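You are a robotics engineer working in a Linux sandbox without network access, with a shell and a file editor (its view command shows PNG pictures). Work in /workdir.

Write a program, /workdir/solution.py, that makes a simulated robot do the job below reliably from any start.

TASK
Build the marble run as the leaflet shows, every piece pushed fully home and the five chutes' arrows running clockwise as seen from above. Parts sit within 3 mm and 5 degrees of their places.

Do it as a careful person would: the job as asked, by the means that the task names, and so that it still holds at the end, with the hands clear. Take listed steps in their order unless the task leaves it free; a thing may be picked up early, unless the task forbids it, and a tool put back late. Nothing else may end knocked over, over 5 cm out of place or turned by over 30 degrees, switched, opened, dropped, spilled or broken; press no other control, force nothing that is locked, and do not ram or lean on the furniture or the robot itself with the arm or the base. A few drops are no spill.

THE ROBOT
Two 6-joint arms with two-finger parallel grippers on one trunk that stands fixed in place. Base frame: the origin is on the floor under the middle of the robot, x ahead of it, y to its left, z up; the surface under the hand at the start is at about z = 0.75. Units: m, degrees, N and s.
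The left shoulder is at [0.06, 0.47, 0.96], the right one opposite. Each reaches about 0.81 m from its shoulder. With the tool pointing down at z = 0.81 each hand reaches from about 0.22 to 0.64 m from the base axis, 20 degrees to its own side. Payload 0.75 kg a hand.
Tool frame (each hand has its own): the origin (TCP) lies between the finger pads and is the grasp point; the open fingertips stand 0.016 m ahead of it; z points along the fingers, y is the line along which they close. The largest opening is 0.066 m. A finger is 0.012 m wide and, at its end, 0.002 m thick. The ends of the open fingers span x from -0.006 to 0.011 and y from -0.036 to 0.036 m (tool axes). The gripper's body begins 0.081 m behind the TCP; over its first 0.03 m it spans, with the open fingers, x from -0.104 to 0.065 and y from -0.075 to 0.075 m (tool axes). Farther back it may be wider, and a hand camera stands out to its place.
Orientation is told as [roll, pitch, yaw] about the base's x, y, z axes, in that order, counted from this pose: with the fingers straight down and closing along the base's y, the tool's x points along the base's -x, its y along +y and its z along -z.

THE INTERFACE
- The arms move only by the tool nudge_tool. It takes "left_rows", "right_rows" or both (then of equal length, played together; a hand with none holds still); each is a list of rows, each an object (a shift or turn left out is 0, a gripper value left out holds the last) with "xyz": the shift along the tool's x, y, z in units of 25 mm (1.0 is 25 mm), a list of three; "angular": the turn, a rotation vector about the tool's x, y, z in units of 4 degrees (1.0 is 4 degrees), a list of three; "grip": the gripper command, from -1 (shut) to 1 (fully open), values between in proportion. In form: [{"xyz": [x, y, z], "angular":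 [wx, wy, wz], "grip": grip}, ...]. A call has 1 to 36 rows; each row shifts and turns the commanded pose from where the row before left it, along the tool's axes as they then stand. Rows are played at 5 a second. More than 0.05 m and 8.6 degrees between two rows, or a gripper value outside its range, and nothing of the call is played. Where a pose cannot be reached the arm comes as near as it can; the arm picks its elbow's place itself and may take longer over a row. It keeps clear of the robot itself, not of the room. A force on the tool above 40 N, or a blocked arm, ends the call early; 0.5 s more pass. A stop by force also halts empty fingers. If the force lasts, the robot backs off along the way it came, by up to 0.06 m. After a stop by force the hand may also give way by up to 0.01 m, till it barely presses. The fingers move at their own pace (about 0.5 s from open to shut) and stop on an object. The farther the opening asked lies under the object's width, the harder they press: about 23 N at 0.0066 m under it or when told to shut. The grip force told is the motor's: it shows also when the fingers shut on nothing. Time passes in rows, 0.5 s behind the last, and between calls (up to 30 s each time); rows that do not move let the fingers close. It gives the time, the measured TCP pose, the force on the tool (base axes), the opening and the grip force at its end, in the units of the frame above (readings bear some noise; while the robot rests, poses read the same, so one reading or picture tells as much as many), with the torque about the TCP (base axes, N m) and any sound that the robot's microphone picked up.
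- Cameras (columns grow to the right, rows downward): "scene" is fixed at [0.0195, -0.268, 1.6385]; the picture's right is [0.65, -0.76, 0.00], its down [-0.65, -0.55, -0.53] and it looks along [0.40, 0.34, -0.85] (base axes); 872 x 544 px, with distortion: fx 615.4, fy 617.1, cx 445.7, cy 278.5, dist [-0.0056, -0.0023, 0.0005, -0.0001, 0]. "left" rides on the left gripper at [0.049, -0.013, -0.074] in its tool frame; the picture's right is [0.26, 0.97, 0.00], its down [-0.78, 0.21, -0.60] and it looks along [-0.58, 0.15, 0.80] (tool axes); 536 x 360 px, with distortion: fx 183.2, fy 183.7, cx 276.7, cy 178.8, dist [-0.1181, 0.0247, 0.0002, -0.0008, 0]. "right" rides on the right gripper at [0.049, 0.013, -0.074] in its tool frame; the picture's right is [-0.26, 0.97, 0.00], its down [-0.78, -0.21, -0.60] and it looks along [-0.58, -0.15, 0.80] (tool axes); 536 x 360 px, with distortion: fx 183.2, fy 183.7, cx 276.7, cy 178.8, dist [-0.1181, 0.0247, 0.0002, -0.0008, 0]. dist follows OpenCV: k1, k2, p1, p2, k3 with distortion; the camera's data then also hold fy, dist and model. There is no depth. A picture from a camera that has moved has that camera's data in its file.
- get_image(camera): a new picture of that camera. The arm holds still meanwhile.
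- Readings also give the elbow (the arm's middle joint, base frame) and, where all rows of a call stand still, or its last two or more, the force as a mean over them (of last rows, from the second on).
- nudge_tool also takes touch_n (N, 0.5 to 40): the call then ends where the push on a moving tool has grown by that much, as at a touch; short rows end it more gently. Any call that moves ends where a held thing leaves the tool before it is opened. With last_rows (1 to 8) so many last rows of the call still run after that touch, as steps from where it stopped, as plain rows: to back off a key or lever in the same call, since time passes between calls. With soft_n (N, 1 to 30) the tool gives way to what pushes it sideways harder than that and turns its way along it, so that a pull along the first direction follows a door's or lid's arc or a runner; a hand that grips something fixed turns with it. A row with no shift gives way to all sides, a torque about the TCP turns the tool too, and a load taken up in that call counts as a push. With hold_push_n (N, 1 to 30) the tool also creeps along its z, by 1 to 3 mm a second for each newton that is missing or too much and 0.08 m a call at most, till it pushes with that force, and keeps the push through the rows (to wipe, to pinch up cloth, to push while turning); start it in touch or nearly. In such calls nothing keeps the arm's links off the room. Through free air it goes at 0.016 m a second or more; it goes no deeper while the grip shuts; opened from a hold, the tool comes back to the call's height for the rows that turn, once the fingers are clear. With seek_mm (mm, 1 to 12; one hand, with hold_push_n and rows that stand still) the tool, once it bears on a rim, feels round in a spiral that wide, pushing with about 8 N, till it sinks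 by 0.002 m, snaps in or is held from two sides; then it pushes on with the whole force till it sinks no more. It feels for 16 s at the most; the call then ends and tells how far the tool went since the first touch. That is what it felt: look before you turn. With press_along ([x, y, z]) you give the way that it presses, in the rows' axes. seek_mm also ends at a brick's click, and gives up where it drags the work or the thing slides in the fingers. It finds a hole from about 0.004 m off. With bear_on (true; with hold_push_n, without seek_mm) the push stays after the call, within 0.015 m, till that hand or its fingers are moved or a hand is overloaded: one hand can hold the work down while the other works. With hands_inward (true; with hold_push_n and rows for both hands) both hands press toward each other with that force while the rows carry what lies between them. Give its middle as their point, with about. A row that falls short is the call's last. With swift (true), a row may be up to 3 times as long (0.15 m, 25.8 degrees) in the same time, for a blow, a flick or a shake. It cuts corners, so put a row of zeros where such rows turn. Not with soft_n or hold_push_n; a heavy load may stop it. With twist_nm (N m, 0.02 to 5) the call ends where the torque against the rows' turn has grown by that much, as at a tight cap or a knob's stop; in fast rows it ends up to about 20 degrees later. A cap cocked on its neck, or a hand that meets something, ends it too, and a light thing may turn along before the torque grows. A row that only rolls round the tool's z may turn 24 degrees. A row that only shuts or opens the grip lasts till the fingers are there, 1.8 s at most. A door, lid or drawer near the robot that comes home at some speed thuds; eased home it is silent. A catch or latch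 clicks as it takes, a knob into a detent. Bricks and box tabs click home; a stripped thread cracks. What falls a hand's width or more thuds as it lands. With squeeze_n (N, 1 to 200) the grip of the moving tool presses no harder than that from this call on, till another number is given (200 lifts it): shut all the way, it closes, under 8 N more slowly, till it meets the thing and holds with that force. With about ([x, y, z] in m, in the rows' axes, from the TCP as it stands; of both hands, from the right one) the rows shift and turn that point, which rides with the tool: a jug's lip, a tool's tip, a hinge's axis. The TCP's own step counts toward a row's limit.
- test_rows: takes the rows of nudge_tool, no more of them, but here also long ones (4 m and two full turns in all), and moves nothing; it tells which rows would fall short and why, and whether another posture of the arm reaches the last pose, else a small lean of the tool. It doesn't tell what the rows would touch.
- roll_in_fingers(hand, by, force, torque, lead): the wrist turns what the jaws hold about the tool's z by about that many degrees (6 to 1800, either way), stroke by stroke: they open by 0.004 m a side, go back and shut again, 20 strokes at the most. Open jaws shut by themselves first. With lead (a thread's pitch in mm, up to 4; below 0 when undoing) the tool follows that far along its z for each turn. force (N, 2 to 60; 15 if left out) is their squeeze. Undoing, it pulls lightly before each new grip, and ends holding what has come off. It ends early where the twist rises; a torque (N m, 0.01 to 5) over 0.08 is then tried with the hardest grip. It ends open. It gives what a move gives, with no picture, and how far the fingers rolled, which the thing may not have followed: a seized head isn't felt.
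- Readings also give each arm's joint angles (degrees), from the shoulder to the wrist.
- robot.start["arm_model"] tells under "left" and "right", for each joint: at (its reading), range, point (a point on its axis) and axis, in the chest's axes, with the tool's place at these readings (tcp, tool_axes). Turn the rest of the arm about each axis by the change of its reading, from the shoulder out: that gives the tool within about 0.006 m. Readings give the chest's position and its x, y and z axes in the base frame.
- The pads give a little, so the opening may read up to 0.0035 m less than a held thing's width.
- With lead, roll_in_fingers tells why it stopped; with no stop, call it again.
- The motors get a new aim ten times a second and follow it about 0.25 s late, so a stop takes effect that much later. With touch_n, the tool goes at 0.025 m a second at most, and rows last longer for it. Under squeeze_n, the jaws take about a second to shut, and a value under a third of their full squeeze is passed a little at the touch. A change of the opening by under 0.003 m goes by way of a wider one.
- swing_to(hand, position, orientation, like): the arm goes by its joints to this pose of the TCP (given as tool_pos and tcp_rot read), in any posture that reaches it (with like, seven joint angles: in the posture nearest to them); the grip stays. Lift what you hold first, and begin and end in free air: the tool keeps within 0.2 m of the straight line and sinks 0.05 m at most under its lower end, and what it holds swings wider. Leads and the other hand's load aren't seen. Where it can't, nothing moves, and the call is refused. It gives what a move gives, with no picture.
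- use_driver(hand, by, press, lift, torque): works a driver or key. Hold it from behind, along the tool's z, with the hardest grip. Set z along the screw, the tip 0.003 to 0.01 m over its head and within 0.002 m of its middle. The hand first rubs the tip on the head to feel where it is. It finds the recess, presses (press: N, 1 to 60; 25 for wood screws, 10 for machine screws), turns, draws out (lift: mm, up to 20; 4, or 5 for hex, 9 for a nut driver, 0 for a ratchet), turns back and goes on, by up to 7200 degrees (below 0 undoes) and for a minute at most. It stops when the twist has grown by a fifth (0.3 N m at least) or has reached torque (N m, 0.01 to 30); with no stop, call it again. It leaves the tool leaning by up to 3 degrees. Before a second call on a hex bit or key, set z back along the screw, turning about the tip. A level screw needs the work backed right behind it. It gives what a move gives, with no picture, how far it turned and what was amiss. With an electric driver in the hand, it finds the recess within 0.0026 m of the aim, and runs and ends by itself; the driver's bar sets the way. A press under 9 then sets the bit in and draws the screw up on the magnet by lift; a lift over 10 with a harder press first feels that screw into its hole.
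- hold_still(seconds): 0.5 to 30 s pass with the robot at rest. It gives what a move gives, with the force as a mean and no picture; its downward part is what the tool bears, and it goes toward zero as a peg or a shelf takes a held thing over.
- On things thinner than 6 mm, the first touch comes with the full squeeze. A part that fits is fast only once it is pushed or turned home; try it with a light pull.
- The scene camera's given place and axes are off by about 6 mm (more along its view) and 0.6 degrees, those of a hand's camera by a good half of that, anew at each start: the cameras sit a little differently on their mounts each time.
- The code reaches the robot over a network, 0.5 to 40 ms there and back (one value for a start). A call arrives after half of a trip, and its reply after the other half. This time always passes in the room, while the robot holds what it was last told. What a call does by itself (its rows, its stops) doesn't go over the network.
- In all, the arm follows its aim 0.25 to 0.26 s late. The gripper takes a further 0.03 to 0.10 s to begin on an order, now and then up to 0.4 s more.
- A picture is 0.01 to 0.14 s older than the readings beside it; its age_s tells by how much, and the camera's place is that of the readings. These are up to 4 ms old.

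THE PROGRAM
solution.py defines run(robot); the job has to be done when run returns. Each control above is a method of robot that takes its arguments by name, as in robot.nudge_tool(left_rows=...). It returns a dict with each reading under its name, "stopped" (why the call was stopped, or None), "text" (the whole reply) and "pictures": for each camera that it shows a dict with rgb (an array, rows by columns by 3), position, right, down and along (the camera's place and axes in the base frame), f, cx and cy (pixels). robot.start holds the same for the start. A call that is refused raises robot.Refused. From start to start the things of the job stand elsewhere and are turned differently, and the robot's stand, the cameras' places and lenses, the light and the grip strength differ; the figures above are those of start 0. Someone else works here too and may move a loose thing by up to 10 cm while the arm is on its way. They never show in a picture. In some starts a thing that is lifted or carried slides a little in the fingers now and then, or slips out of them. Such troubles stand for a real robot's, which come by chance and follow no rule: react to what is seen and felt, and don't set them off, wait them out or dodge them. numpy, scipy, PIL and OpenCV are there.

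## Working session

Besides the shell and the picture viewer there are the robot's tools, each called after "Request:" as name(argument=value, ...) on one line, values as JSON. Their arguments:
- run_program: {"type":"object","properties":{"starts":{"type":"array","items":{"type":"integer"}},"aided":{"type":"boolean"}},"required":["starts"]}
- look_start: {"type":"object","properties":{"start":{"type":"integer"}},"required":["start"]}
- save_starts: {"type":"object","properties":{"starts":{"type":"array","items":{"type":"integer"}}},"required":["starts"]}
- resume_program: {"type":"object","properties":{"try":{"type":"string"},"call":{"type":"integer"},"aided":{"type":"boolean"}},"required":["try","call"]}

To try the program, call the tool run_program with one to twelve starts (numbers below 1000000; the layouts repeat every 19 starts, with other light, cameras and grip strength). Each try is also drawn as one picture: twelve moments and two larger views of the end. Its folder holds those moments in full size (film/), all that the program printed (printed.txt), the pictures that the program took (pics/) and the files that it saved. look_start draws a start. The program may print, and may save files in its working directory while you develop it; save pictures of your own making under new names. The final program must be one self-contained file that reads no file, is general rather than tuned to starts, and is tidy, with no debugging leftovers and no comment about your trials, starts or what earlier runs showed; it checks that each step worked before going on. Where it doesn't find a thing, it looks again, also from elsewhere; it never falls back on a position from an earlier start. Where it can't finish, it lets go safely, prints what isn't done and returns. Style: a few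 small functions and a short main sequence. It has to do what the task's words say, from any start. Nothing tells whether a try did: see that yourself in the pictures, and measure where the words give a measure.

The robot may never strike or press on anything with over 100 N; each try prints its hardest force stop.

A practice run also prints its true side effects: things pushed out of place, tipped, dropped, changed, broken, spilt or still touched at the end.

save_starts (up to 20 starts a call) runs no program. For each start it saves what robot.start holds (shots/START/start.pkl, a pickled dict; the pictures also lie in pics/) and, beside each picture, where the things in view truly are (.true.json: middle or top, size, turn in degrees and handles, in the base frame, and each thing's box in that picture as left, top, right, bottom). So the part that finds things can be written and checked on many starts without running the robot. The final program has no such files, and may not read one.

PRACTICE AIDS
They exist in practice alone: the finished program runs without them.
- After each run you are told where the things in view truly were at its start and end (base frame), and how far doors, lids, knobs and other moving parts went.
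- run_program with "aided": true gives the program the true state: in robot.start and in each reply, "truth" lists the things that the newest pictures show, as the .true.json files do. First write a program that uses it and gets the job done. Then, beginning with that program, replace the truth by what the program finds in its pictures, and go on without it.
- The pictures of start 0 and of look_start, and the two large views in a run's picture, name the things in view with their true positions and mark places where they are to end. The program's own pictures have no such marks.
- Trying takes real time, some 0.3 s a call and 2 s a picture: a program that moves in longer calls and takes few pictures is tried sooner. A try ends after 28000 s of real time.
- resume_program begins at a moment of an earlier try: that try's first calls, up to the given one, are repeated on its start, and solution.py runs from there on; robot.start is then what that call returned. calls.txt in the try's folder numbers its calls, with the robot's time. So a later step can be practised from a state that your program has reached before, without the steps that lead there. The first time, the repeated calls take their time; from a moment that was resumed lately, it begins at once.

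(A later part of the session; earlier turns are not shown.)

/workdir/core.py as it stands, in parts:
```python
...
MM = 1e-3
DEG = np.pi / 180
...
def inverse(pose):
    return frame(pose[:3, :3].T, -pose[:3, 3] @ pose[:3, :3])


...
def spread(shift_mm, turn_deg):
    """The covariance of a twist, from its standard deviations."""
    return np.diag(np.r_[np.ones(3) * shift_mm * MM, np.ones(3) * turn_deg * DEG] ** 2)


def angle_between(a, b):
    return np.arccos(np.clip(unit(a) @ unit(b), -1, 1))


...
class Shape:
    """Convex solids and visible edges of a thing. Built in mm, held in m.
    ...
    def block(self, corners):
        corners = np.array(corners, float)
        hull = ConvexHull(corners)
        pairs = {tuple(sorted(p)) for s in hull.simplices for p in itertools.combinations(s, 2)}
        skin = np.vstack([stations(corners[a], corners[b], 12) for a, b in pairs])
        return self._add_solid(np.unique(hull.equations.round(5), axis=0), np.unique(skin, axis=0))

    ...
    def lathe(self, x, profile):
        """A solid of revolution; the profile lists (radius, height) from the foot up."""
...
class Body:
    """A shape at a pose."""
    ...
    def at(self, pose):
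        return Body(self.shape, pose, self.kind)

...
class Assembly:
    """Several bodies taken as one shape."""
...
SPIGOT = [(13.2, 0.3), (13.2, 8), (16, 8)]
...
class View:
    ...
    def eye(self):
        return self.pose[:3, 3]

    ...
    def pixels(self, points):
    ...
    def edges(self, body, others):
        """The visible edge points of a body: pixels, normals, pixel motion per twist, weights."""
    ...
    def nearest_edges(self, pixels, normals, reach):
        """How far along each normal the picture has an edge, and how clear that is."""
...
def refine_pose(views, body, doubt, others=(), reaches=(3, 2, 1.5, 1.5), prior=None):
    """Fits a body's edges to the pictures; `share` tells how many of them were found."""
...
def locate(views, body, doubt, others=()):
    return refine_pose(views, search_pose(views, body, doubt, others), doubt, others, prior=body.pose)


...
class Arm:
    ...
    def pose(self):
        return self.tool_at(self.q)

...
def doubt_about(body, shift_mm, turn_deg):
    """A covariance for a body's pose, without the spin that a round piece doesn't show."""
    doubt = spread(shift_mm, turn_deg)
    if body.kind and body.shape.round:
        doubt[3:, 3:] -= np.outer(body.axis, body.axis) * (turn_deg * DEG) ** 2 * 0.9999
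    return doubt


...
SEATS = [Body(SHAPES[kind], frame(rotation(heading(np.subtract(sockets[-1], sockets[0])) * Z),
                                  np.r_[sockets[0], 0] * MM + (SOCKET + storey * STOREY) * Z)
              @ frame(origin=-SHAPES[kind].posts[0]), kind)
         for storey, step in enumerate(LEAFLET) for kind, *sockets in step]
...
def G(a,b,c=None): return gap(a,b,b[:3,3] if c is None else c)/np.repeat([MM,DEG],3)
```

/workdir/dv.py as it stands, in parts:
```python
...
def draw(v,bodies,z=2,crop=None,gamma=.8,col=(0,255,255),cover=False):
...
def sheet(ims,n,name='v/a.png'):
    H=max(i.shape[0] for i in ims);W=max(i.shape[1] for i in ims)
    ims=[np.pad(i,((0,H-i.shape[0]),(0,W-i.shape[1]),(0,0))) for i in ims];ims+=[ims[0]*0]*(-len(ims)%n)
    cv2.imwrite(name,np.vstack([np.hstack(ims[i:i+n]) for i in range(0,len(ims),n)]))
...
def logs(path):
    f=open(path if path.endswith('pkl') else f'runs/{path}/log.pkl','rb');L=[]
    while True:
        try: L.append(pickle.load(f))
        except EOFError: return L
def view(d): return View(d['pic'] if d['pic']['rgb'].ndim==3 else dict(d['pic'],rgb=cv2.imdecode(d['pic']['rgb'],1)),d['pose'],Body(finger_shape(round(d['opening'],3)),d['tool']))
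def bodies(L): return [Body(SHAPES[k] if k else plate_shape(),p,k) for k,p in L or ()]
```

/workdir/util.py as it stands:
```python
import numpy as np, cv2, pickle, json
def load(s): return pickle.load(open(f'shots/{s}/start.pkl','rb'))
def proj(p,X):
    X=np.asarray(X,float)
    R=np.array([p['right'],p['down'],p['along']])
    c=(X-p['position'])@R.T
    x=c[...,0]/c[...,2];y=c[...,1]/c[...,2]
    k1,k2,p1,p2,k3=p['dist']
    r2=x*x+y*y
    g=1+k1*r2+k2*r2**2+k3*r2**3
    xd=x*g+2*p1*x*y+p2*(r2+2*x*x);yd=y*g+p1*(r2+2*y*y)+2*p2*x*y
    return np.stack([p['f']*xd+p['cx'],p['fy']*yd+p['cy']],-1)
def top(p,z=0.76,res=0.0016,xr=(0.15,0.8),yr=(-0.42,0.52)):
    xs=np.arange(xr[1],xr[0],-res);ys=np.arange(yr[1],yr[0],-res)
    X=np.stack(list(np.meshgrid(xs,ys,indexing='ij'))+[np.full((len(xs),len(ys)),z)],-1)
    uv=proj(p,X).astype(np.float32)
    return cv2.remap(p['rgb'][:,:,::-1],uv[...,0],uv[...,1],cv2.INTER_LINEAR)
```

View /workdir/runs/017_start2/film.png

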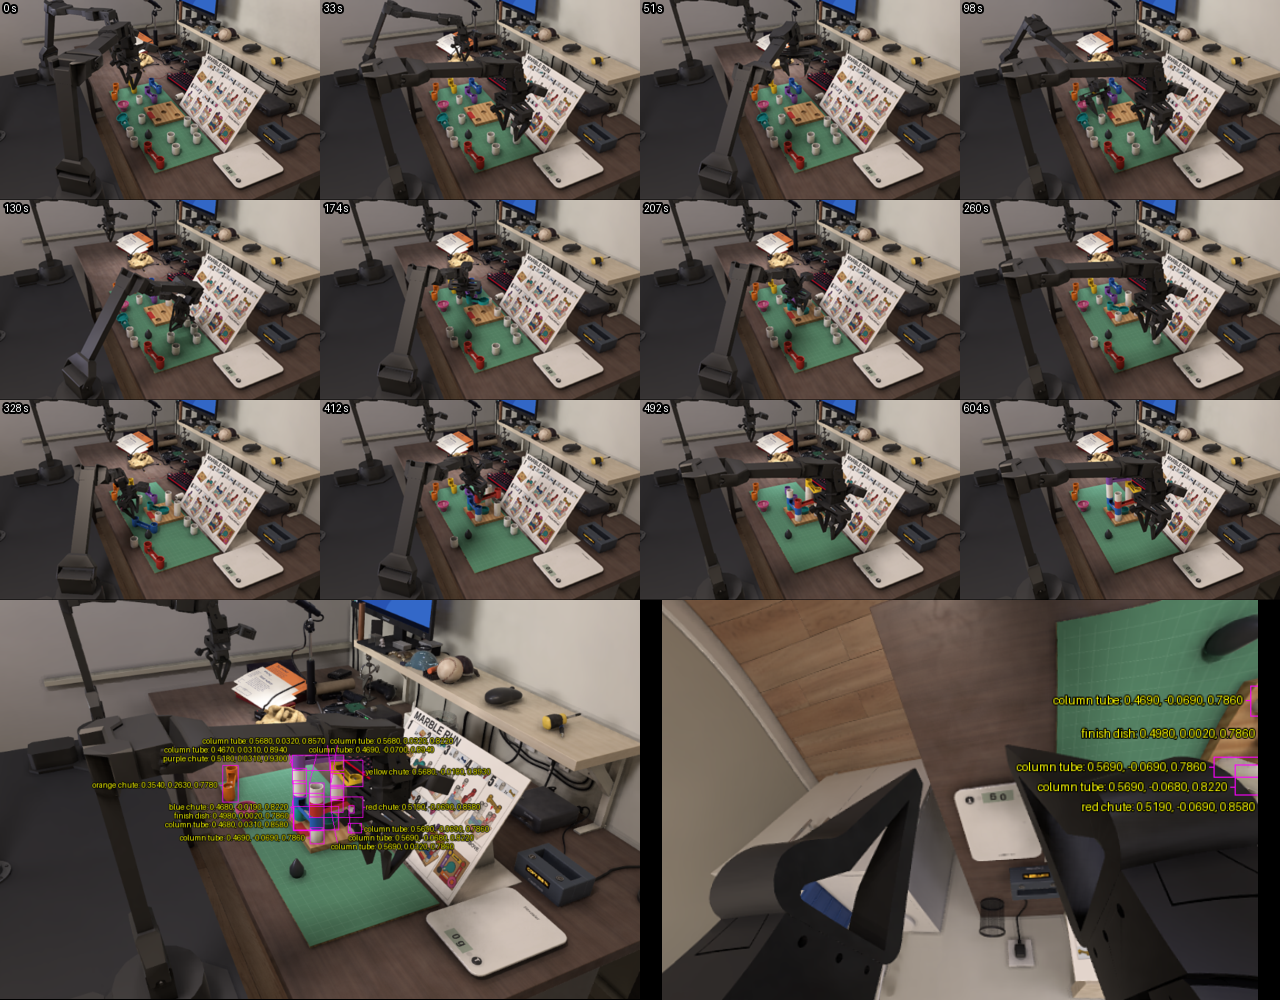

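```bash
cd /workdir && cat dv.py pl.py; for d in runs/017*; do echo $d; awk '/plan spire/{f=1} /plan funnel/{f=0} f' $d/notes.txt | grep -E "plan|closed|check|push 0 6" | cut -c1-120 | tail -4; done; cat > tt.py <<'E'
from dv import *
import glob,os,sys
for r in sorted(glob.glob('runs/'+sys.argv[1])):
    L=logs(os.path.basename(r));o={}
    for d in L:
        for t in d['truth'] or []:
            if t['name'] in('spire','marble funnel'): o[t['name']]=(d['n'],t)
    print(r,[(k,n,t.get('middle')) for k,(n,t) in o.items()],L[-1]['n'])
E
python tt.py '017*'
```

```text
from core import *
import pickle
np.set_printoptions(suppress=True,precision=2,linewidth=220,legacy="1.25")
def draw(v,bodies,z=2,crop=None,gamma=.8,col=(0,255,255),cover=False):
    im=(255*(v.picture['rgb'][:,:,::-1]/255.)**gamma).astype(np.uint8)
    if cover: im[v.covered>0,2]=120
    im=cv2.resize(im,None,fx=z,fy=z,interpolation=cv2.INTER_CUBIC)
    for b in bodies:
        for u in (v.edges(b,[o for o in bodies if o is not b])[0]+.5)*z-.5: cv2.circle(im,tuple(np.round(u).astype(int)),1 if z>1.5 else 0,col,-1)
    if crop is not None:
        x,y,w,h=[int(round(a*z)) for a in crop];im=np.pad(im,((h,h),(w,w),(0,0)))[y+h:y+2*h,x+w:x+2*w]
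    return im
def sheet(ims,n,name='v/a.png'):
    H=max(i.shape[0] for i in ims);W=max(i.shape[1] for i in ims)
    ims=[np.pad(i,((0,H-i.shape[0]),(0,W-i.shape[1]),(0,0))) for i in ims];ims+=[ims[0]*0]*(-len(ims)%n)
    cv2.imwrite(name,np.vstack([np.hstack(ims[i:i+n]) for i in range(0,len(ims),n)]))
def kind_of(name):
    for k in list(CHUTES)+['tube','dish','funnel','spire']:
        if k in name: return k
def truth_body(t):
    k=kind_of(t['name']);R=rotation(Z*t['yaw']*DEG)
    return Body(SHAPES[k],frame(R,t['centre']-R@[.04085*(k=='dish'),0,.022]),k)
def logs(path):
    f=open(path if path.endswith('pkl') else f'runs/{path}/log.pkl','rb');L=[]
    while True:
        try: L.append(pickle.load(f))
        except EOFError: return L
def view(d): return View(d['pic'] if d['pic']['rgb'].ndim==3 else dict(d['pic'],rgb=cv2.imdecode(d['pic']['rgb'],1)),d['pose'],Body(finger_shape(round(d['opening'],3)),d['tool']))
def bodies(L): return [Body(SHAPES[k] if k else plate_shape(),p,k) for k,p in L or ()]
from dv import *
import glob,sys,time,core
from util import load
VERBOSE.append(1)
class R: start=load(0)
for r in sorted(glob.glob('runs/'+sys.argv[1])):
    L=[d for d in logs(r+'/log.pkl') if d['tag']=='cal']
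    arms=[Arm(R,h) for h in ('left','right')]
    for a in arms: a._set_errors([d for d in L if d['arm']==a.name][0]['errors']);a.q=REST
    sc=Scene(L[0]['plate'],arms[0].foot);sc.loose=[Body(SHAPES[k],p,k) for k,p in pickle.load(open(r+'/found.pkl','rb'))]
    t=time.process_time();print('=====',r,apply(inverse(arms[0].foot),sc.plate.pose[:3,3]));n=0;tr=0;out=[]
    if len(sys.argv)<3: core.note=lambda *a:out.append(a)
    while sc.open_seats and n<50:
        seat=sc.open_seats[0];m=next_move(arms,sc);n+=1
        if m is None: print('NO PLAN',seat.kind,len(sc.tower),[(p.centre,p.axis) for p in sc.loose if p.kind==seat.kind][:2]);sc.fill_next_seat();sc.loose.remove([p for p in sc.loose if p.kind==seat.kind][0]);continue
        a=m.arm;t1=time.process_time()
        try:
            for o in arms:
                if o is not a and o.q is not REST: plan_route(o,REST,sc.heights());o.q=REST
            w=plan_route(a,a.posture(shifted(m.piece.pose@m.grip,HOVER*Z)),sc.heights())
            a.q=a.posture(m.piece.pose@m.grip);a.load=m.piece.at(inverse(m.grip));a.opening=.031
            w2=plan_route(a,a.posture(shifted(m.tool,HOVER*Z)),sc.heights(m.piece))
        except Setback as e: print('   ROUTE',e,seat.kind,len(sc.tower),a.load)
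        tr+=time.process_time()-t1
        a.q=a.posture(shifted(m.tool,HOVER*Z));a.load=None;sc.loose.remove(m.piece)
        if m.final: sc.fill_next_seat()
        else: sc.loose.append(m.piece.at(m.goal))
    print(' '.join(f"{a[1][:3]}{a[2][0].upper()}{a[3][5:]}/{a[7][5:]}{'' if a[-1]=='SEAT' else '>'}" for a in out))
    print('moves',n,'cpu %.0f'%(time.process_time()-t),'routes %.0f'%tr)
runs/017_start1
429 plan spire right cost 1.7 pick 0.3 hold 0 tilt 47 az 315 from [ 478. -315.  773.] up 1.0 SEAT
435     closed 0.0305 [ 3.4 -0.6  0.5 -0.1 -0.6 -0.2]
444       push 0 6 [-1.1  0.   1.8]
448     check 0.85 40 [ 1.   0.6 -0.3]
runs/017_start10
630 plan spire left cost 1.0 pick 0.1 hold 0 tilt 28 az 0 from [297. -11. 770.] up 1.0 SEAT
636     closed 0.0305 [ 0.4  0.3 -1.8  0.2 -0.2  0.1]
647       push 0 6 [ 0.6 -0.   1.3]
651     check 0.87 52 [-0.1  0.1  1.3]
runs/017_start11
419 plan spire left cost 6.3 pick 0.6 hold 0 tilt 75 az 270 from [483. 289. 773.] up -0.5 SEAT
425     closed 0.0304 [ 3.2  0.5  0.3  0.1 -0.4  0.1]
436       push 0 6 [-0.7  0.   0.4]
440     check 0.7 47 [-1.   0.1  0.2]
runs/017_start14
477     closed 0.0307 [ 1.1  0.6 -1.4  0.3  0.   0. ]
487       push 0 6 [-0.2  0.3  2.4]
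495       push 0 6 [-0.6  0.   1.4]
499     check 0.96 48 [-0.4 -0.1  1.3]
runs/017_start2
runs/017_start3
393 plan spire right cost 1.2 pick 0.2 hold 0 tilt 41 az 0 from [ 406. -299.  772.] up 1.0 SEAT
400     closed 0.0306 [ 0.7 -0.1 -0.1  0.  -0.2 -0.1]
409       push 0 6 [ 0.3 -0.1  1.4]
413     check 0.83 52 [0.9 0.2 0.2]
runs/017_start4
404     closed 0.0305 [ 0.1 -0.7 -0.8 -0.1  0.2 -0.2]
414       push 0 6 [0.3 0.6 2.5]
422       push 0 6 [-0.  -0.8 -1.8]
426     check 0.94 51 [-0.2 -0.2  0.6]
runs/017_start5
391 plan spire right cost 1.7 pick 0.3 hold 0 tilt 47 az 120 from [ 443. -233.  772.] up 1.0 SEAT
397     closed 0.0304 [ 0.8  1.2 -0.1  0.   0.1  0.3]
409       push 0 6 [1.2 1.4 1.1]
413     check 0.74 38 [ 1.2  0.7 -0.1]
runs/017_start6
395 plan spire right cost 2.7 pick 0.4 hold 0 tilt 53 az 300 from [ 540. -262.  772.] up 1.0 SEAT
401     closed 0.0305 [ 1.1 -0.9 -1.  -0.2 -0.1 -0.3]
412       push 0 6 [0.3 0.1 1.4]
416     check 0.82 51 [-0.5 -0.7  1. ]
runs/017_start7
404       push 0 6 [ 0.3 -0.   2.3]
415       push 0 6 [-1.5 -0.1  2.3]
423       push 0 6 [-1.  -0.4  1.8]
427     check 0.88 52 [ 0.1 -0.2  1. ]
runs/017_start8
443 plan spire right cost 1.1 pick 0.2 hold 0 tilt 35 az 105 from [ 452. -278.  773.] up 1.0 SEAT
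449     closed 0.0307 [ 1.7  0.4  0.2  0.1 -0.3  0. ]
460       push 0 6 [1.2 0.7 1.6]
464     check 0.87 53 [-0.2 -0.1  1.2]
runs/017_start9
483     closed 0.0306 [-0.6 -0.8 -2.9  0.3  0.1 -0.1]
492       push 0 6 [-1.8 -0.2  3.1]
501       push 0 6 [-0.2  0.9  1.5]
505     check 0.98 52 [-0.3 -0.6  1.6]
runs/017_start1 [('marble funnel', 398, None)] 468
runs/017_start10 [] 670
runs/017_start11 [] 460
runs/017_start14 [('marble funnel', 366, None), ('spire', 102, None)] 522
runs/017_start2 [] 353
runs/017_start3 [] 434
runs/017_start4 [] 450
runs/017_start5 [('marble funnel', 432, None)] 432
runs/017_start6 [] 435
runs/017_start7 [] 448
runs/017_start8 [] 484
runs/017_start9 [] 523
```

```bash
cd /workdir && cat > zz.py <<'E'
from dv import *
import sys
ims=[]
for a in sys.argv[2:]:
    r,ns=a.split(':');L={d['n']:d for d in logs(r)}
    for n in ns.split(','):
        d=L[int(n)];v=view(d);T=bodies(d['tower']);H=bodies(d['held'])
        if not H:
            s=SEATS[len(T)-1];H=[s.at(T[0].pose@s.pose)]
        c=v.pixels(H[0].centre);w=int(sys.argv[1])
        for B in (T+H,[]): ims.append(draw(v,B,480/w,(c[0]-w/2,c[1]-w/2,w,w),.5))
sheet(ims,4)
E
python zz.py 120 017_start9:420,505 017_start10:651 017_start5:413
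```

```text
(no output)
```

View /workdir/v/a.png

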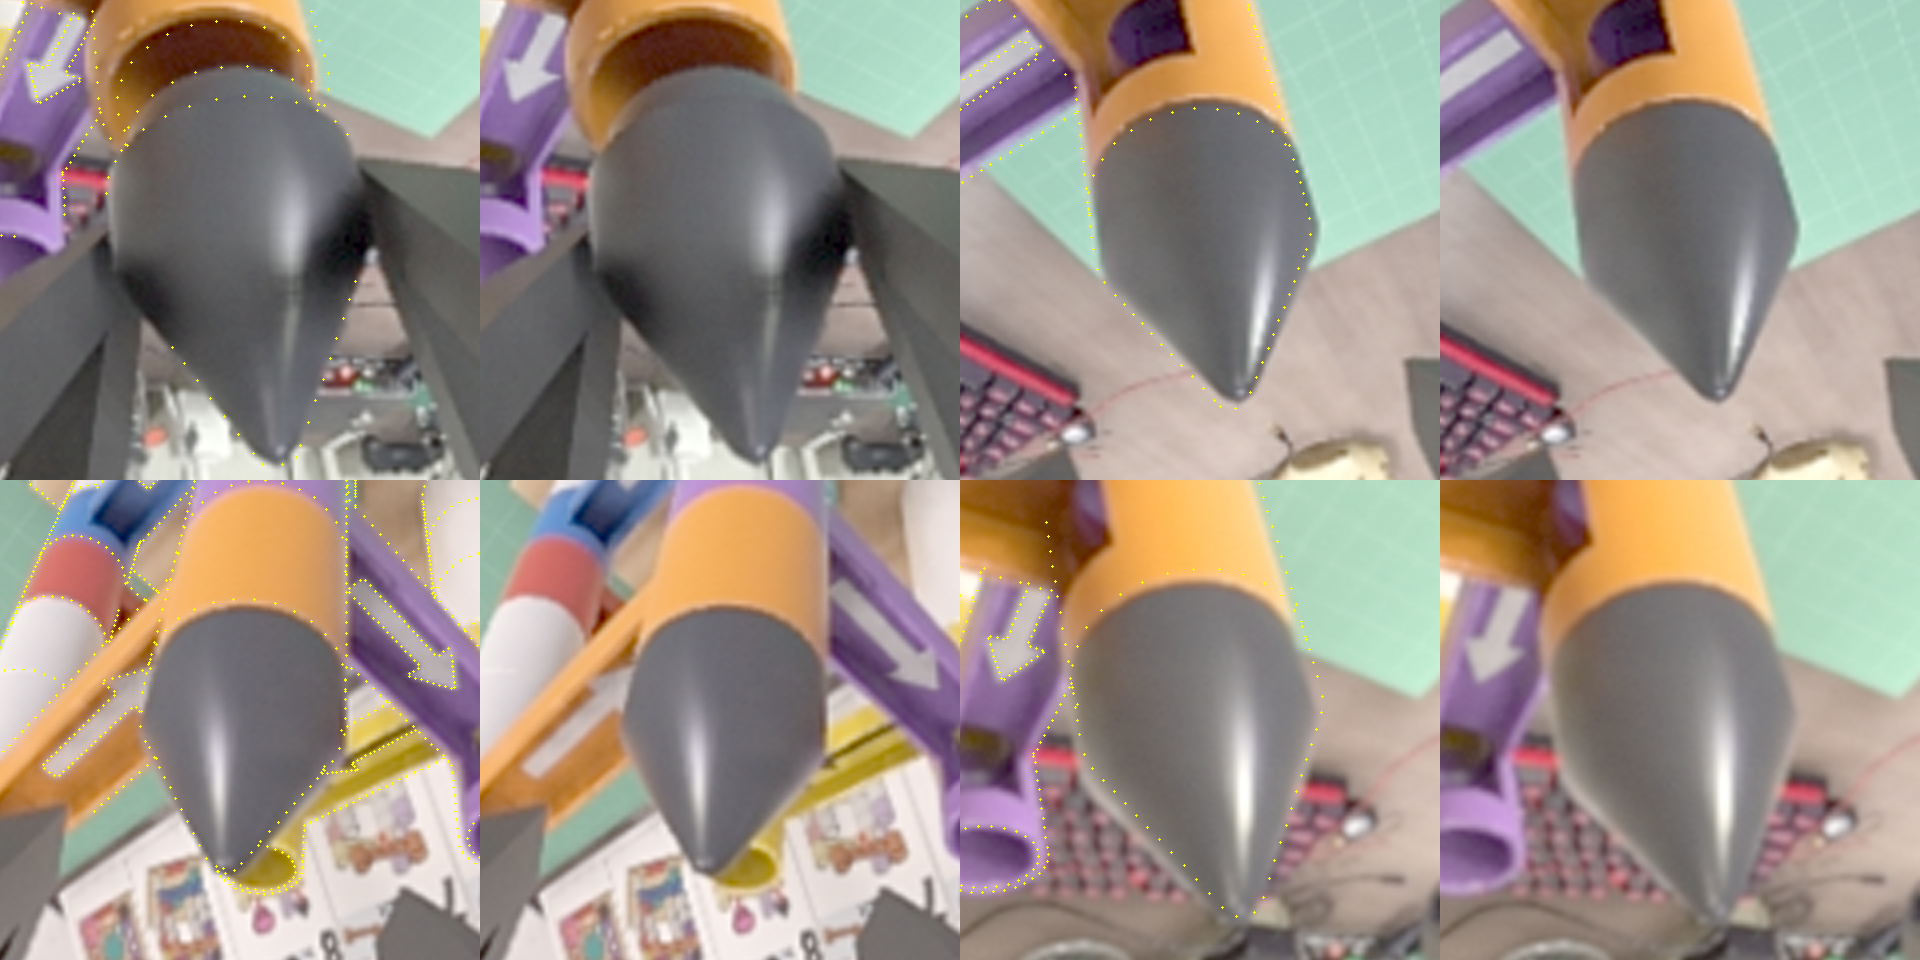

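```bash
cd /workdir && cat > sp3.py <<'E'
from dv import *
import glob,os,core
C=[];H=[]
for r in sorted(glob.glob('runs/017*')):
    L={d['n']:d for d in logs(os.path.basename(r))};on=False
    for l in open(r+'/notes.txt'):
        w=l.split()
        if w[1]=='plan': on=w[2]=='spire'
        if on and w[1]=='check':
            d=L[int(w[0])];v=view(d);T=bodies(d['tower']);s=SEATS[16];s=s.at(T[0].pose@s.pose)
            f=locate([v],Body(Assembly(T[-9:],s.centre),np.eye(4)),spread([2,2,.6],[.2,.2,.8]),[s])
            T=[b.at(f.body.pose@b.pose) for b in T];C.append((v,T,s.at(f.body.pose@s.pose)))
        if on and w[1]=='load' and (not H or H[-1][0]!=r):
            d=L[int(w[0])+2];H.append((r,view(d),bodies(d['tower']),bodies(d['held'])[0]))
def rms(v,b,T):
    p,n,m,w=v.edges(b,T);o,c=v.nearest_edges(p,n,1.5);k=w*(c>.25)
    return (k*np.minimum(abs(o),1)).sum()/k.sum()
for zb in (16,17,18,19):
  for rt,zt in ((2,44),(1.5,44),(2.5,44),(3,44),(2,45)):
    sh=Shape(middle=(0,0,16),holds=[(0,17,16,9)]).lathe(0,SPIGOT+[(16,zb),(rt,zt)]);A=[];B=[]
    for v,T,s in C:
        b=Body(sh,s.pose,'spire');f=refine_pose([v],b,doubt_about(b,1.5,1),T[-3:]);A.append([f.share,rms(v,f.body,T[-3:]),(f.body.posts-s.posts)[0,2]/MM,np.linalg.norm((f.body.posts-s.posts)[0,:2])/MM])
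    for r,v,T,s in H:
        b=Body(sh,s.pose,'spire');f=refine_pose([v],b,doubt_about(b,2,4),T[-3:],reaches=(4,3,2,1.5,1.5));B.append([f.share,rms(v,f.body,T[-3:]),(f.body.posts-s.posts)[0,2]/MM,angle_between(f.body.axis,s.axis)/DEG])
    print(zb,rt,zt,np.mean(A,0),np.mean(B,0))
E
OMP_NUM_THREADS=1 python sp3.py; for d in runs/017*; do awk '/plan spire/{f=1} /plan funnel/{f=0} f' $d/notes.txt | grep -A1 closed | grep load | head -1; done
```

```text
437     load [(0.52, 48), (0.61, 46)] [ 0.1  0.3  0.2  0.5 -6.  -0.5]
402     load [(0.69, 45), (0.81, 42)] [ 1.   0.  -2.7 -0.2 -4.   0.1]
412     load [(0.92, 37), (0.97, 37)] [ 0.4  0.5 -1.2  0.2  0.5 -0.2]
479     load [(0.6, 45), (0.64, 45)] [ 0.6 -0.1 -2.2 -0.1 -5.8  0. ]
402     load [(0.53, 49), (0.53, 45)] [ 0.2 -0.  -0.7  0.   0.4 -0. ]
407     load [(0.61, 44), (0.84, 43)] [ 1.1  0.  -1.5  0.5 -5.8 -0.3]
399     load [(0.42, 50), (0.6, 50)] [ 0.6 -0.1 -1.5  0.8 -3.5 -0.9]
403     load [(0.51, 46), (0.55, 46)] [ 0.5  0.5 -0.8 -1.  -2.3  1.4]
397     load [(0.55, 46), (0.65, 46)] [ 0.5  0.2 -1.4  0.9 -4.2 -0.6]
452     load [(0.51, 47), (0.64, 47)] [ 1.   0.1 -1.3  0.1 -4.8 -0.1]
410     load [(0.58, 47), (0.73, 45)] [ 1.  -0.1 -1.5  0.6 -4.9 -0.4]Traceback (most recent call last):
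  File "/workdir/sp3.py", line 14, in <module>
    d=L[int(w[0])+2];H.append((r,view(d),bodies(d['tower']),bodies(d['held'])[0]))
      ~^^^^^^^^^^^^^
KeyError: 414
```

```bash
cd /workdir && sed -i 's/d=L\[int(w\[0\])+2\];H/d=L[min(k for k in L if k>int(w[0]))];H/' sp3.py && sed -i 's/H.append((r,view(d),bodies(d\[.tower.\]),bodies(d\[.held.\])\[0\]))/H+=[(r,view(d),bodies(d["tower"]),b) for b in bodies(d["held"])]/' sp3.py && OMP_NUM_THREADS=1 python sp3.py
```

```text
16 2 44 [0.82 0.35 0.73 0.49] [0.69 0.39 0.31 1.15]
16 1.5 44 [0.79 0.39 1.17 0.57] [0.68 0.38 0.77 0.92]
16 2.5 44 [0.81 0.36 0.32 0.51] [ 0.66  0.4  -0.2   1.42]
16 3 44 [0.76 0.4  0.11 0.62] [ 0.64  0.45 -0.12  1.97]
16 2 45 [0.78 0.37 0.31 0.54] [ 0.64  0.41 -0.21  1.54]
17 2 44 [0.85 0.33 0.39 0.57] [0.73 0.35 0.13 1.06]
17 1.5 44 [0.84 0.37 0.85 0.59] [0.75 0.33 0.54 0.77]
17 2.5 44 [ 0.83  0.33 -0.02  0.64] [ 0.7   0.39 -0.38  1.36]
17 3 44 [ 0.79  0.4  -0.25  0.73] [ 0.67  0.4  -0.26  1.95]
17 2 45 [ 0.84  0.35 -0.1   0.67] [ 0.69  0.38 -0.4   1.46]
18 2 44 [0.84 0.34 0.11 0.51] [ 0.74  0.33 -0.25  1.04]
18 1.5 44 [0.81 0.37 0.56 0.58] [0.75 0.28 0.16 0.74]
18 2.5 44 [ 0.83  0.34 -0.25  0.65] [ 0.72  0.34 -0.72  1.24]
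18 3 44 [ 0.8   0.39 -0.41  0.61] [ 0.67  0.37 -0.87  1.66]
18 2 45 [ 0.84  0.34 -0.39  0.74] [ 0.72  0.37 -0.68  1.41]
19 2 44 [0.79 0.37 0.22 0.49] [ 0.74  0.31 -0.67  1.07]
19 1.5 44 [0.8  0.39 0.58 0.48] [ 0.75  0.33 -0.15  1.02]
19 2.5 44 [ 0.8   0.34 -0.03  0.58] [ 0.73  0.33 -1.08  1.09]
19 3 44 [ 0.81  0.38 -0.11  0.55] [ 0.67  0.37 -1.2   1.55]
19 2 45 [ 0.81  0.36 -0.18  0.67] [ 0.71  0.35 -1.1   1.31]
```

```bash
cd /workdir && cat > st2.py <<'E'
import sys,glob,re,numpy as np
np.set_printoptions(suppress=True,precision=2,linewidth=200)
def vec(l): return np.array(re.findall(r'\[([^\]]*)\]',l)[-1].split(),float)
D={}
for f in glob.glob('runs/'+sys.argv[1]+'/notes.txt'):
    prev=''
    for l in open(f):
        w=l.split()
        if w[1]=='plan': k=w[2] if w[2] in('tube','dish','spire','funnel') else 'chute'
        if w[1]=='load' and prev=='closed': D.setdefault(('load',k),[]).append(vec(l))
        if w[1]=='push' and w[3]=='6': D.setdefault(('push',k),[]).append(vec(l)[:3])
        if w[1]=='check': D.setdefault(('check',k),[]).append(vec(l)[:3])
        if w[1]=='closed': D.setdefault(('closed',k),[]).append(vec(l))
        if w[1]=='pick' and float(w[2])>.5: D.setdefault(('pick',k),[]).append(vec(l))
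        prev=w[1]
for k in sorted(D): v=np.array(D[k]);print(k,len(v),v.mean(0),v.std(0),abs(v).max(0))
E
python st2.py '017*'; python zz.py 130 017_start9:410,485 017_start4:407 017_start8:452 017_start10:402 017_start14:479
```

```text
('check', 'chute') 59 [ 0.48 -0.12 -0.15] [0.44 0.4  0.41] [1.5 1.  1.1]
('check', 'dish') 12 [ 0.23 -0.3  -0.03] [0.43 0.43 0.34] [1.5 1.2 1.1]
('check', 'funnel') 11 [ 0.27  0.21 -0.36] [0.74 0.69 0.53] [1.7 2.  1.5]
('check', 'spire') 11 [ 0.05 -0.02  0.73] [0.66 0.41 0.61] [1.2 0.7 1.6]
('check', 'tube') 119 [-0.13 -0.02  0.27] [0.41 0.4  0.33] [1.1 1.2 1.3]
('closed', 'chute') 74 [ 0.01  0.01 -0.47  0.03 -0.08  0.02] [0.9  0.94 0.8  0.2  0.2  0.17] [2.4 3.7 3.7 0.8 0.6 0.4]
('closed', 'dish') 12 [-0.03  0.25 -0.88  0.04 -0.01 -0.06] [0.76 0.89 0.7  0.26 0.15 0.14] [1.8 1.6 2.2 0.4 0.3 0.3]
('closed', 'funnel') 11 [ 0.6  -0.42 -0.27  0.01 -0.11  0.05] [1.47 0.88 0.75 0.13 0.27 0.29] [2.9 1.9 1.6 0.2 0.6 0.6]
('closed', 'spire') 16 [ 0.6   0.2  -0.77  0.04 -0.09 -0.02] [1.24 0.62 0.93 0.16 0.26 0.15] [3.4 1.2 2.9 0.3 0.6 0.3]
('closed', 'tube') 125 [ 0.17 -0.09 -0.33 -0.01 -0.06 -0.02] [0.97 0.77 0.93 0.17 0.18 0.21] [3.6 2.2 4.  0.6 0.7 0.6]
('load', 'chute') 73 [-0.52  0.24  0.22 -0.03 -0.01  0.17] [0.64 0.24 0.65 0.32 0.71 0.67] [2.  0.7 2.7 1.3 4.8 2.9]
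('load', 'dish') 12 [-0.34  0.34  0.65  0.34 -0.11  0.39] [0.6  0.36 0.88 0.53 0.74 0.68] [1.7 0.8 2.1 1.5 2.1 1.7]
('load', 'funnel') 11 [-0.36  0.19  0.72 -0.27 -0.61  0.25] [0.62 0.26 0.48 0.27 0.87 0.27] [1.5 0.5 1.4 0.8 2.6 0.9]
('load', 'spire') 16 [ 0.55  0.07 -0.85 -0.04 -3.36 -0.06] [0.59 0.2  0.98 0.83 2.24 0.55] [2.  0.5 2.7 2.3 6.  1.4]
('load', 'tube') 125 [-0.48  0.07  0.2  -0.08 -0.16  0.06] [0.53 0.17 0.62 0.25 0.72 0.2 ] [2.2 0.6 1.8 1.  3.1 0.9]
('pick', 'chute') 74 [-0.01 -0.03 -0.39  0.07 -0.09 -0.01] [0.55 0.54 0.68 0.35 0.32 0.22] [1.9 1.4 3.4 1.  1.1 1. ]
('pick', 'dish') 12 [ 0.31 -0.2  -0.17  0.28 -0.15 -0.07] [0.27 0.36 0.48 0.29 0.35 0.17] [0.9 0.6 1.1 1.  0.7 0.4]
('pick', 'funnel') 11 [ 0.13  0.15 -0.41 -0.01  0.09  0.03] [0.54 0.35 0.46 0.5  0.43 0.09] [1.  0.7 1.2 0.8 1.  0.3]
('pick', 'spire') 16 [-0.26  0.2  -0.16  0.23 -0.18  0.04] [0.74 1.05 0.72 0.5  0.65 0.15] [1.9 2.6 1.9 1.  1.8 0.6]
('pick', 'tube') 125 [ 0.06  0.15 -0.32  0.15 -0.06 -0.01] [0.6  0.4  0.52 0.52 0.47 0.09] [4.7 1.6 2.4 1.3 1.4 0.8]
('push', 'chute') 60 [-0.16  0.2  -0.59] [0.69 0.63 0.85] [1.9 2.5 3.2]
('push', 'dish') 12 [-0.14  0.18 -0.46] [0.61 0.52 0.63] [1.4 1.1 1.6]
('push', 'funnel') 11 [-0.05 -0.21 -0.2 ] [0.78 0.52 0.55] [1.8 1.1 1.1]
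('push', 'spire') 43 [0.28 0.32 2.4 ] [0.78 0.6  1.05] [1.8 1.4 4.1]
('push', 'tube') 120 [0.12 0.06 0.16] [0.68 0.56 0.59] [2.2 1.6 3.6]
```

View /workdir/v/a.png

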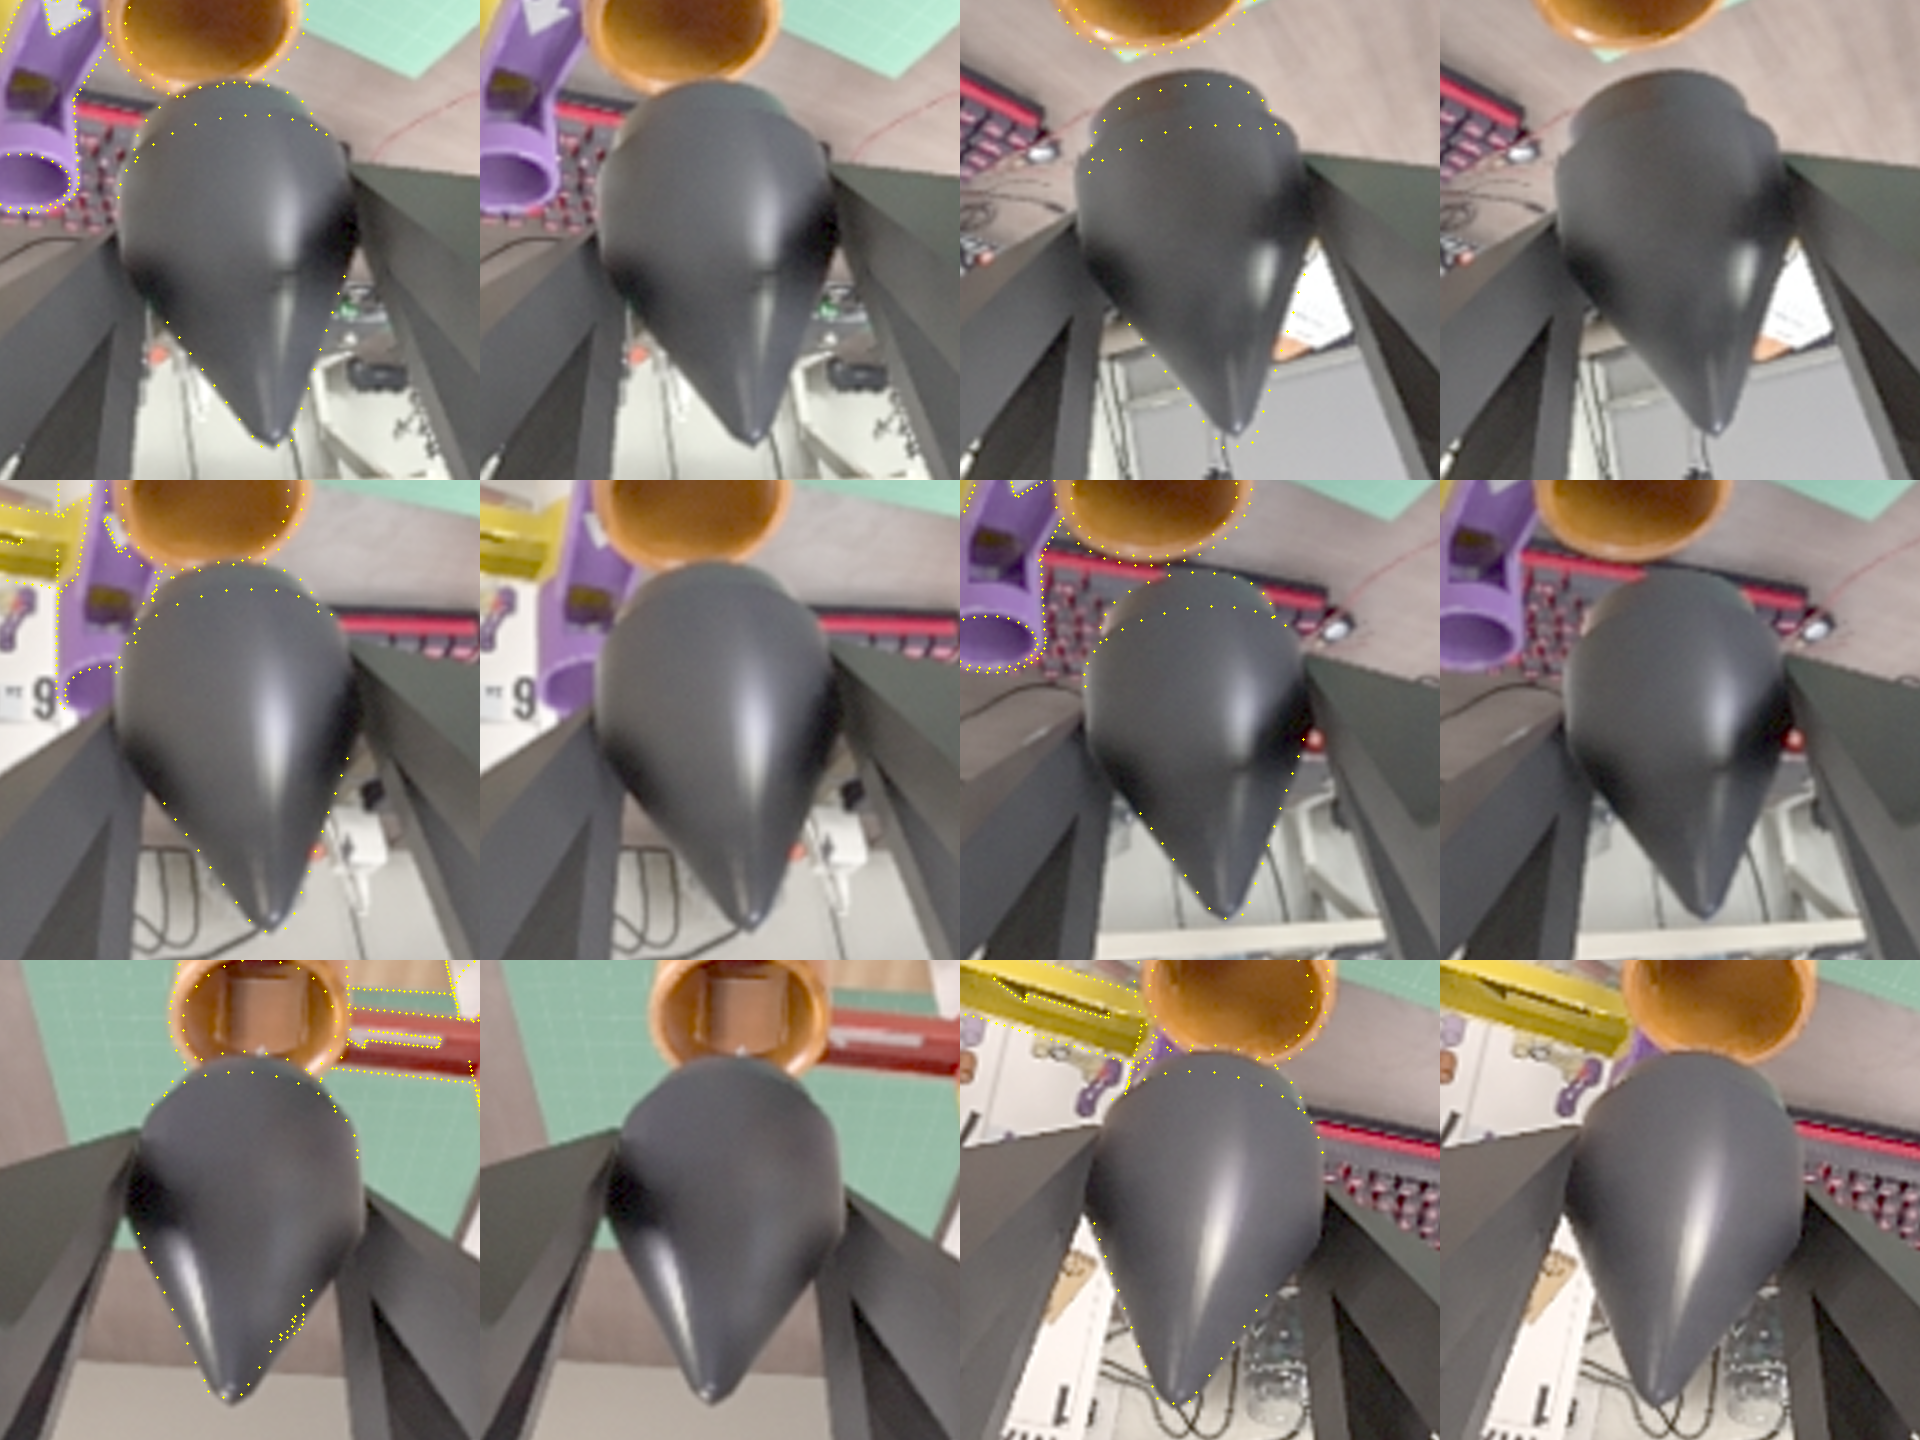

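```bash
cd /workdir && cat > sp4.py <<'E'
from dv import *
import glob,os,core
H=[]
for r in sorted(glob.glob('runs/017*')):
    L={d['n']:d for d in logs(os.path.basename(r))};on=False;prev=''
    for l in open(r+'/notes.txt'):
        w=l.split()
        if w[1]=='plan': on=w[2]=='spire'
        if on and w[1]=='load' and prev=='closed':
            d=L[int(w[0])];H.append((view(d),bodies(d['tower']),bodies(d['held'])[0],d['tool']))
        prev=w[1]
def rms(v,b,T):
    p,n,m,w=v.edges(b,T);o,c=v.nearest_edges(p,n,1.5);k=w*(c>.25)
    return (k*np.minimum(abs(o),1)).sum()/k.sum()
def ev(prof):
    sh=Shape(middle=(0,0,16),holds=[(0,17,16,9)]).lathe(0,prof);A=[]
    for v,T,s,tool in H:
        b=Body(sh,s.pose,'spire');axes=tool[:3,:3].T;row=[]
        for ty in (.3,8):
            turns=np.array([ty*axes[1],1.*np.cross(axes[1],b.axis),0*b.axis])*DEG
            sl=np.block([[axes*[[2],[.7],[2]]*MM,np.zeros((3,3))],[np.cross(turns,b.centre-tool[:3,3]),turns]])
            f=locate([v],b,sl.T@sl,[]);g=G(inverse(tool)@f.body.pose,inverse(tool)@b.pose,np.array([.0035,0,.007]))
            row+=[f.share,rms(v,f.body,[]),g[0],g[2],g[4]]
        A.append(row)
    print(prof[3:],np.mean(A,0),np.std(A,0)[-1].round(1))
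for zb in (17,18,19):
  for rt,zt in ((2,44),(1.5,44),(1,44),(1.5,45),(1,45),(1,46)): ev(SPIGOT+[(16,zb),(rt,zt)])
E
OMP_NUM_THREADS=1 python sp4.py
```

```text
[(16, 17), (2, 44)] [ 0.61  0.42  0.18 -0.31 -0.01  0.69  0.37  0.38 -0.55 -2.41] 1.9
[(16, 17), (1.5, 44)] [ 0.63  0.4   0.37 -1.14 -0.01  0.66  0.37  0.45 -1.29 -1.33] 1.8
[(16, 17), (1, 44)] [ 0.61  0.39  0.53 -1.94  0.    0.66  0.37  0.57 -2.04 -0.61] 2.1
[(16, 17), (1.5, 45)] [ 0.59  0.43  0.12 -0.21 -0.01  0.66  0.38  0.38 -0.47 -2.68] 1.9
[(16, 17), (1, 45)] [ 0.6   0.39  0.36 -1.08 -0.01  0.64  0.36  0.49 -1.27 -1.49] 1.7
[(16, 17), (1, 46)] [ 0.58  0.43  0.17 -0.32 -0.01  0.66  0.36  0.38 -0.51 -2.62] 1.9
[(16, 18), (2, 44)] [ 0.65  0.37  0.1   0.08 -0.01  0.72  0.31  0.28 -0.13 -2.46] 1.9
[(16, 18), (1.5, 44)] [ 0.66  0.35  0.31 -0.73 -0.01  0.68  0.33  0.36 -0.78 -1.79] 1.5
[(16, 18), (1, 44)] [ 0.63  0.38  0.42 -1.34 -0.    0.66  0.35  0.44 -1.37 -1.23] 2.2
[(16, 18), (1.5, 45)] [ 0.63  0.39  0.08  0.19 -0.01  0.71  0.33  0.31 -0.06 -2.8 ] 2.0
[(16, 18), (1, 45)] [ 0.63  0.36  0.28 -0.64 -0.01  0.67  0.33  0.37 -0.76 -1.9 ] 1.9
[(16, 18), (1, 46)] [ 0.62  0.38  0.08  0.16 -0.01  0.7   0.32  0.29 -0.06 -2.74] 1.9
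[(16, 19), (2, 44)] [ 0.66  0.33  0.03  0.55 -0.01  0.71  0.31  0.16  0.42 -2.47] 1.6
[(16, 19), (1.5, 44)] [ 0.66  0.36  0.18 -0.19 -0.01  0.69  0.35  0.21 -0.27 -1.41] 1.9
[(16, 19), (1, 44)] [ 0.64  0.41  0.29 -0.74 -0.    0.67  0.39  0.26 -0.68 -1.48] 2.3
[(16, 19), (1.5, 45)] [ 0.65  0.35 -0.08  0.77 -0.01  0.72  0.3   0.15  0.48 -2.45] 1.8
[(16, 19), (1, 45)] [ 0.65  0.36  0.15 -0.04 -0.01  0.71  0.34  0.23 -0.11 -1.92] 2.0
[(16, 19), (1, 46)] [ 0.64  0.34 -0.01  0.73 -0.01  0.7   0.32  0.18  0.55 -2.89] 2.1
```

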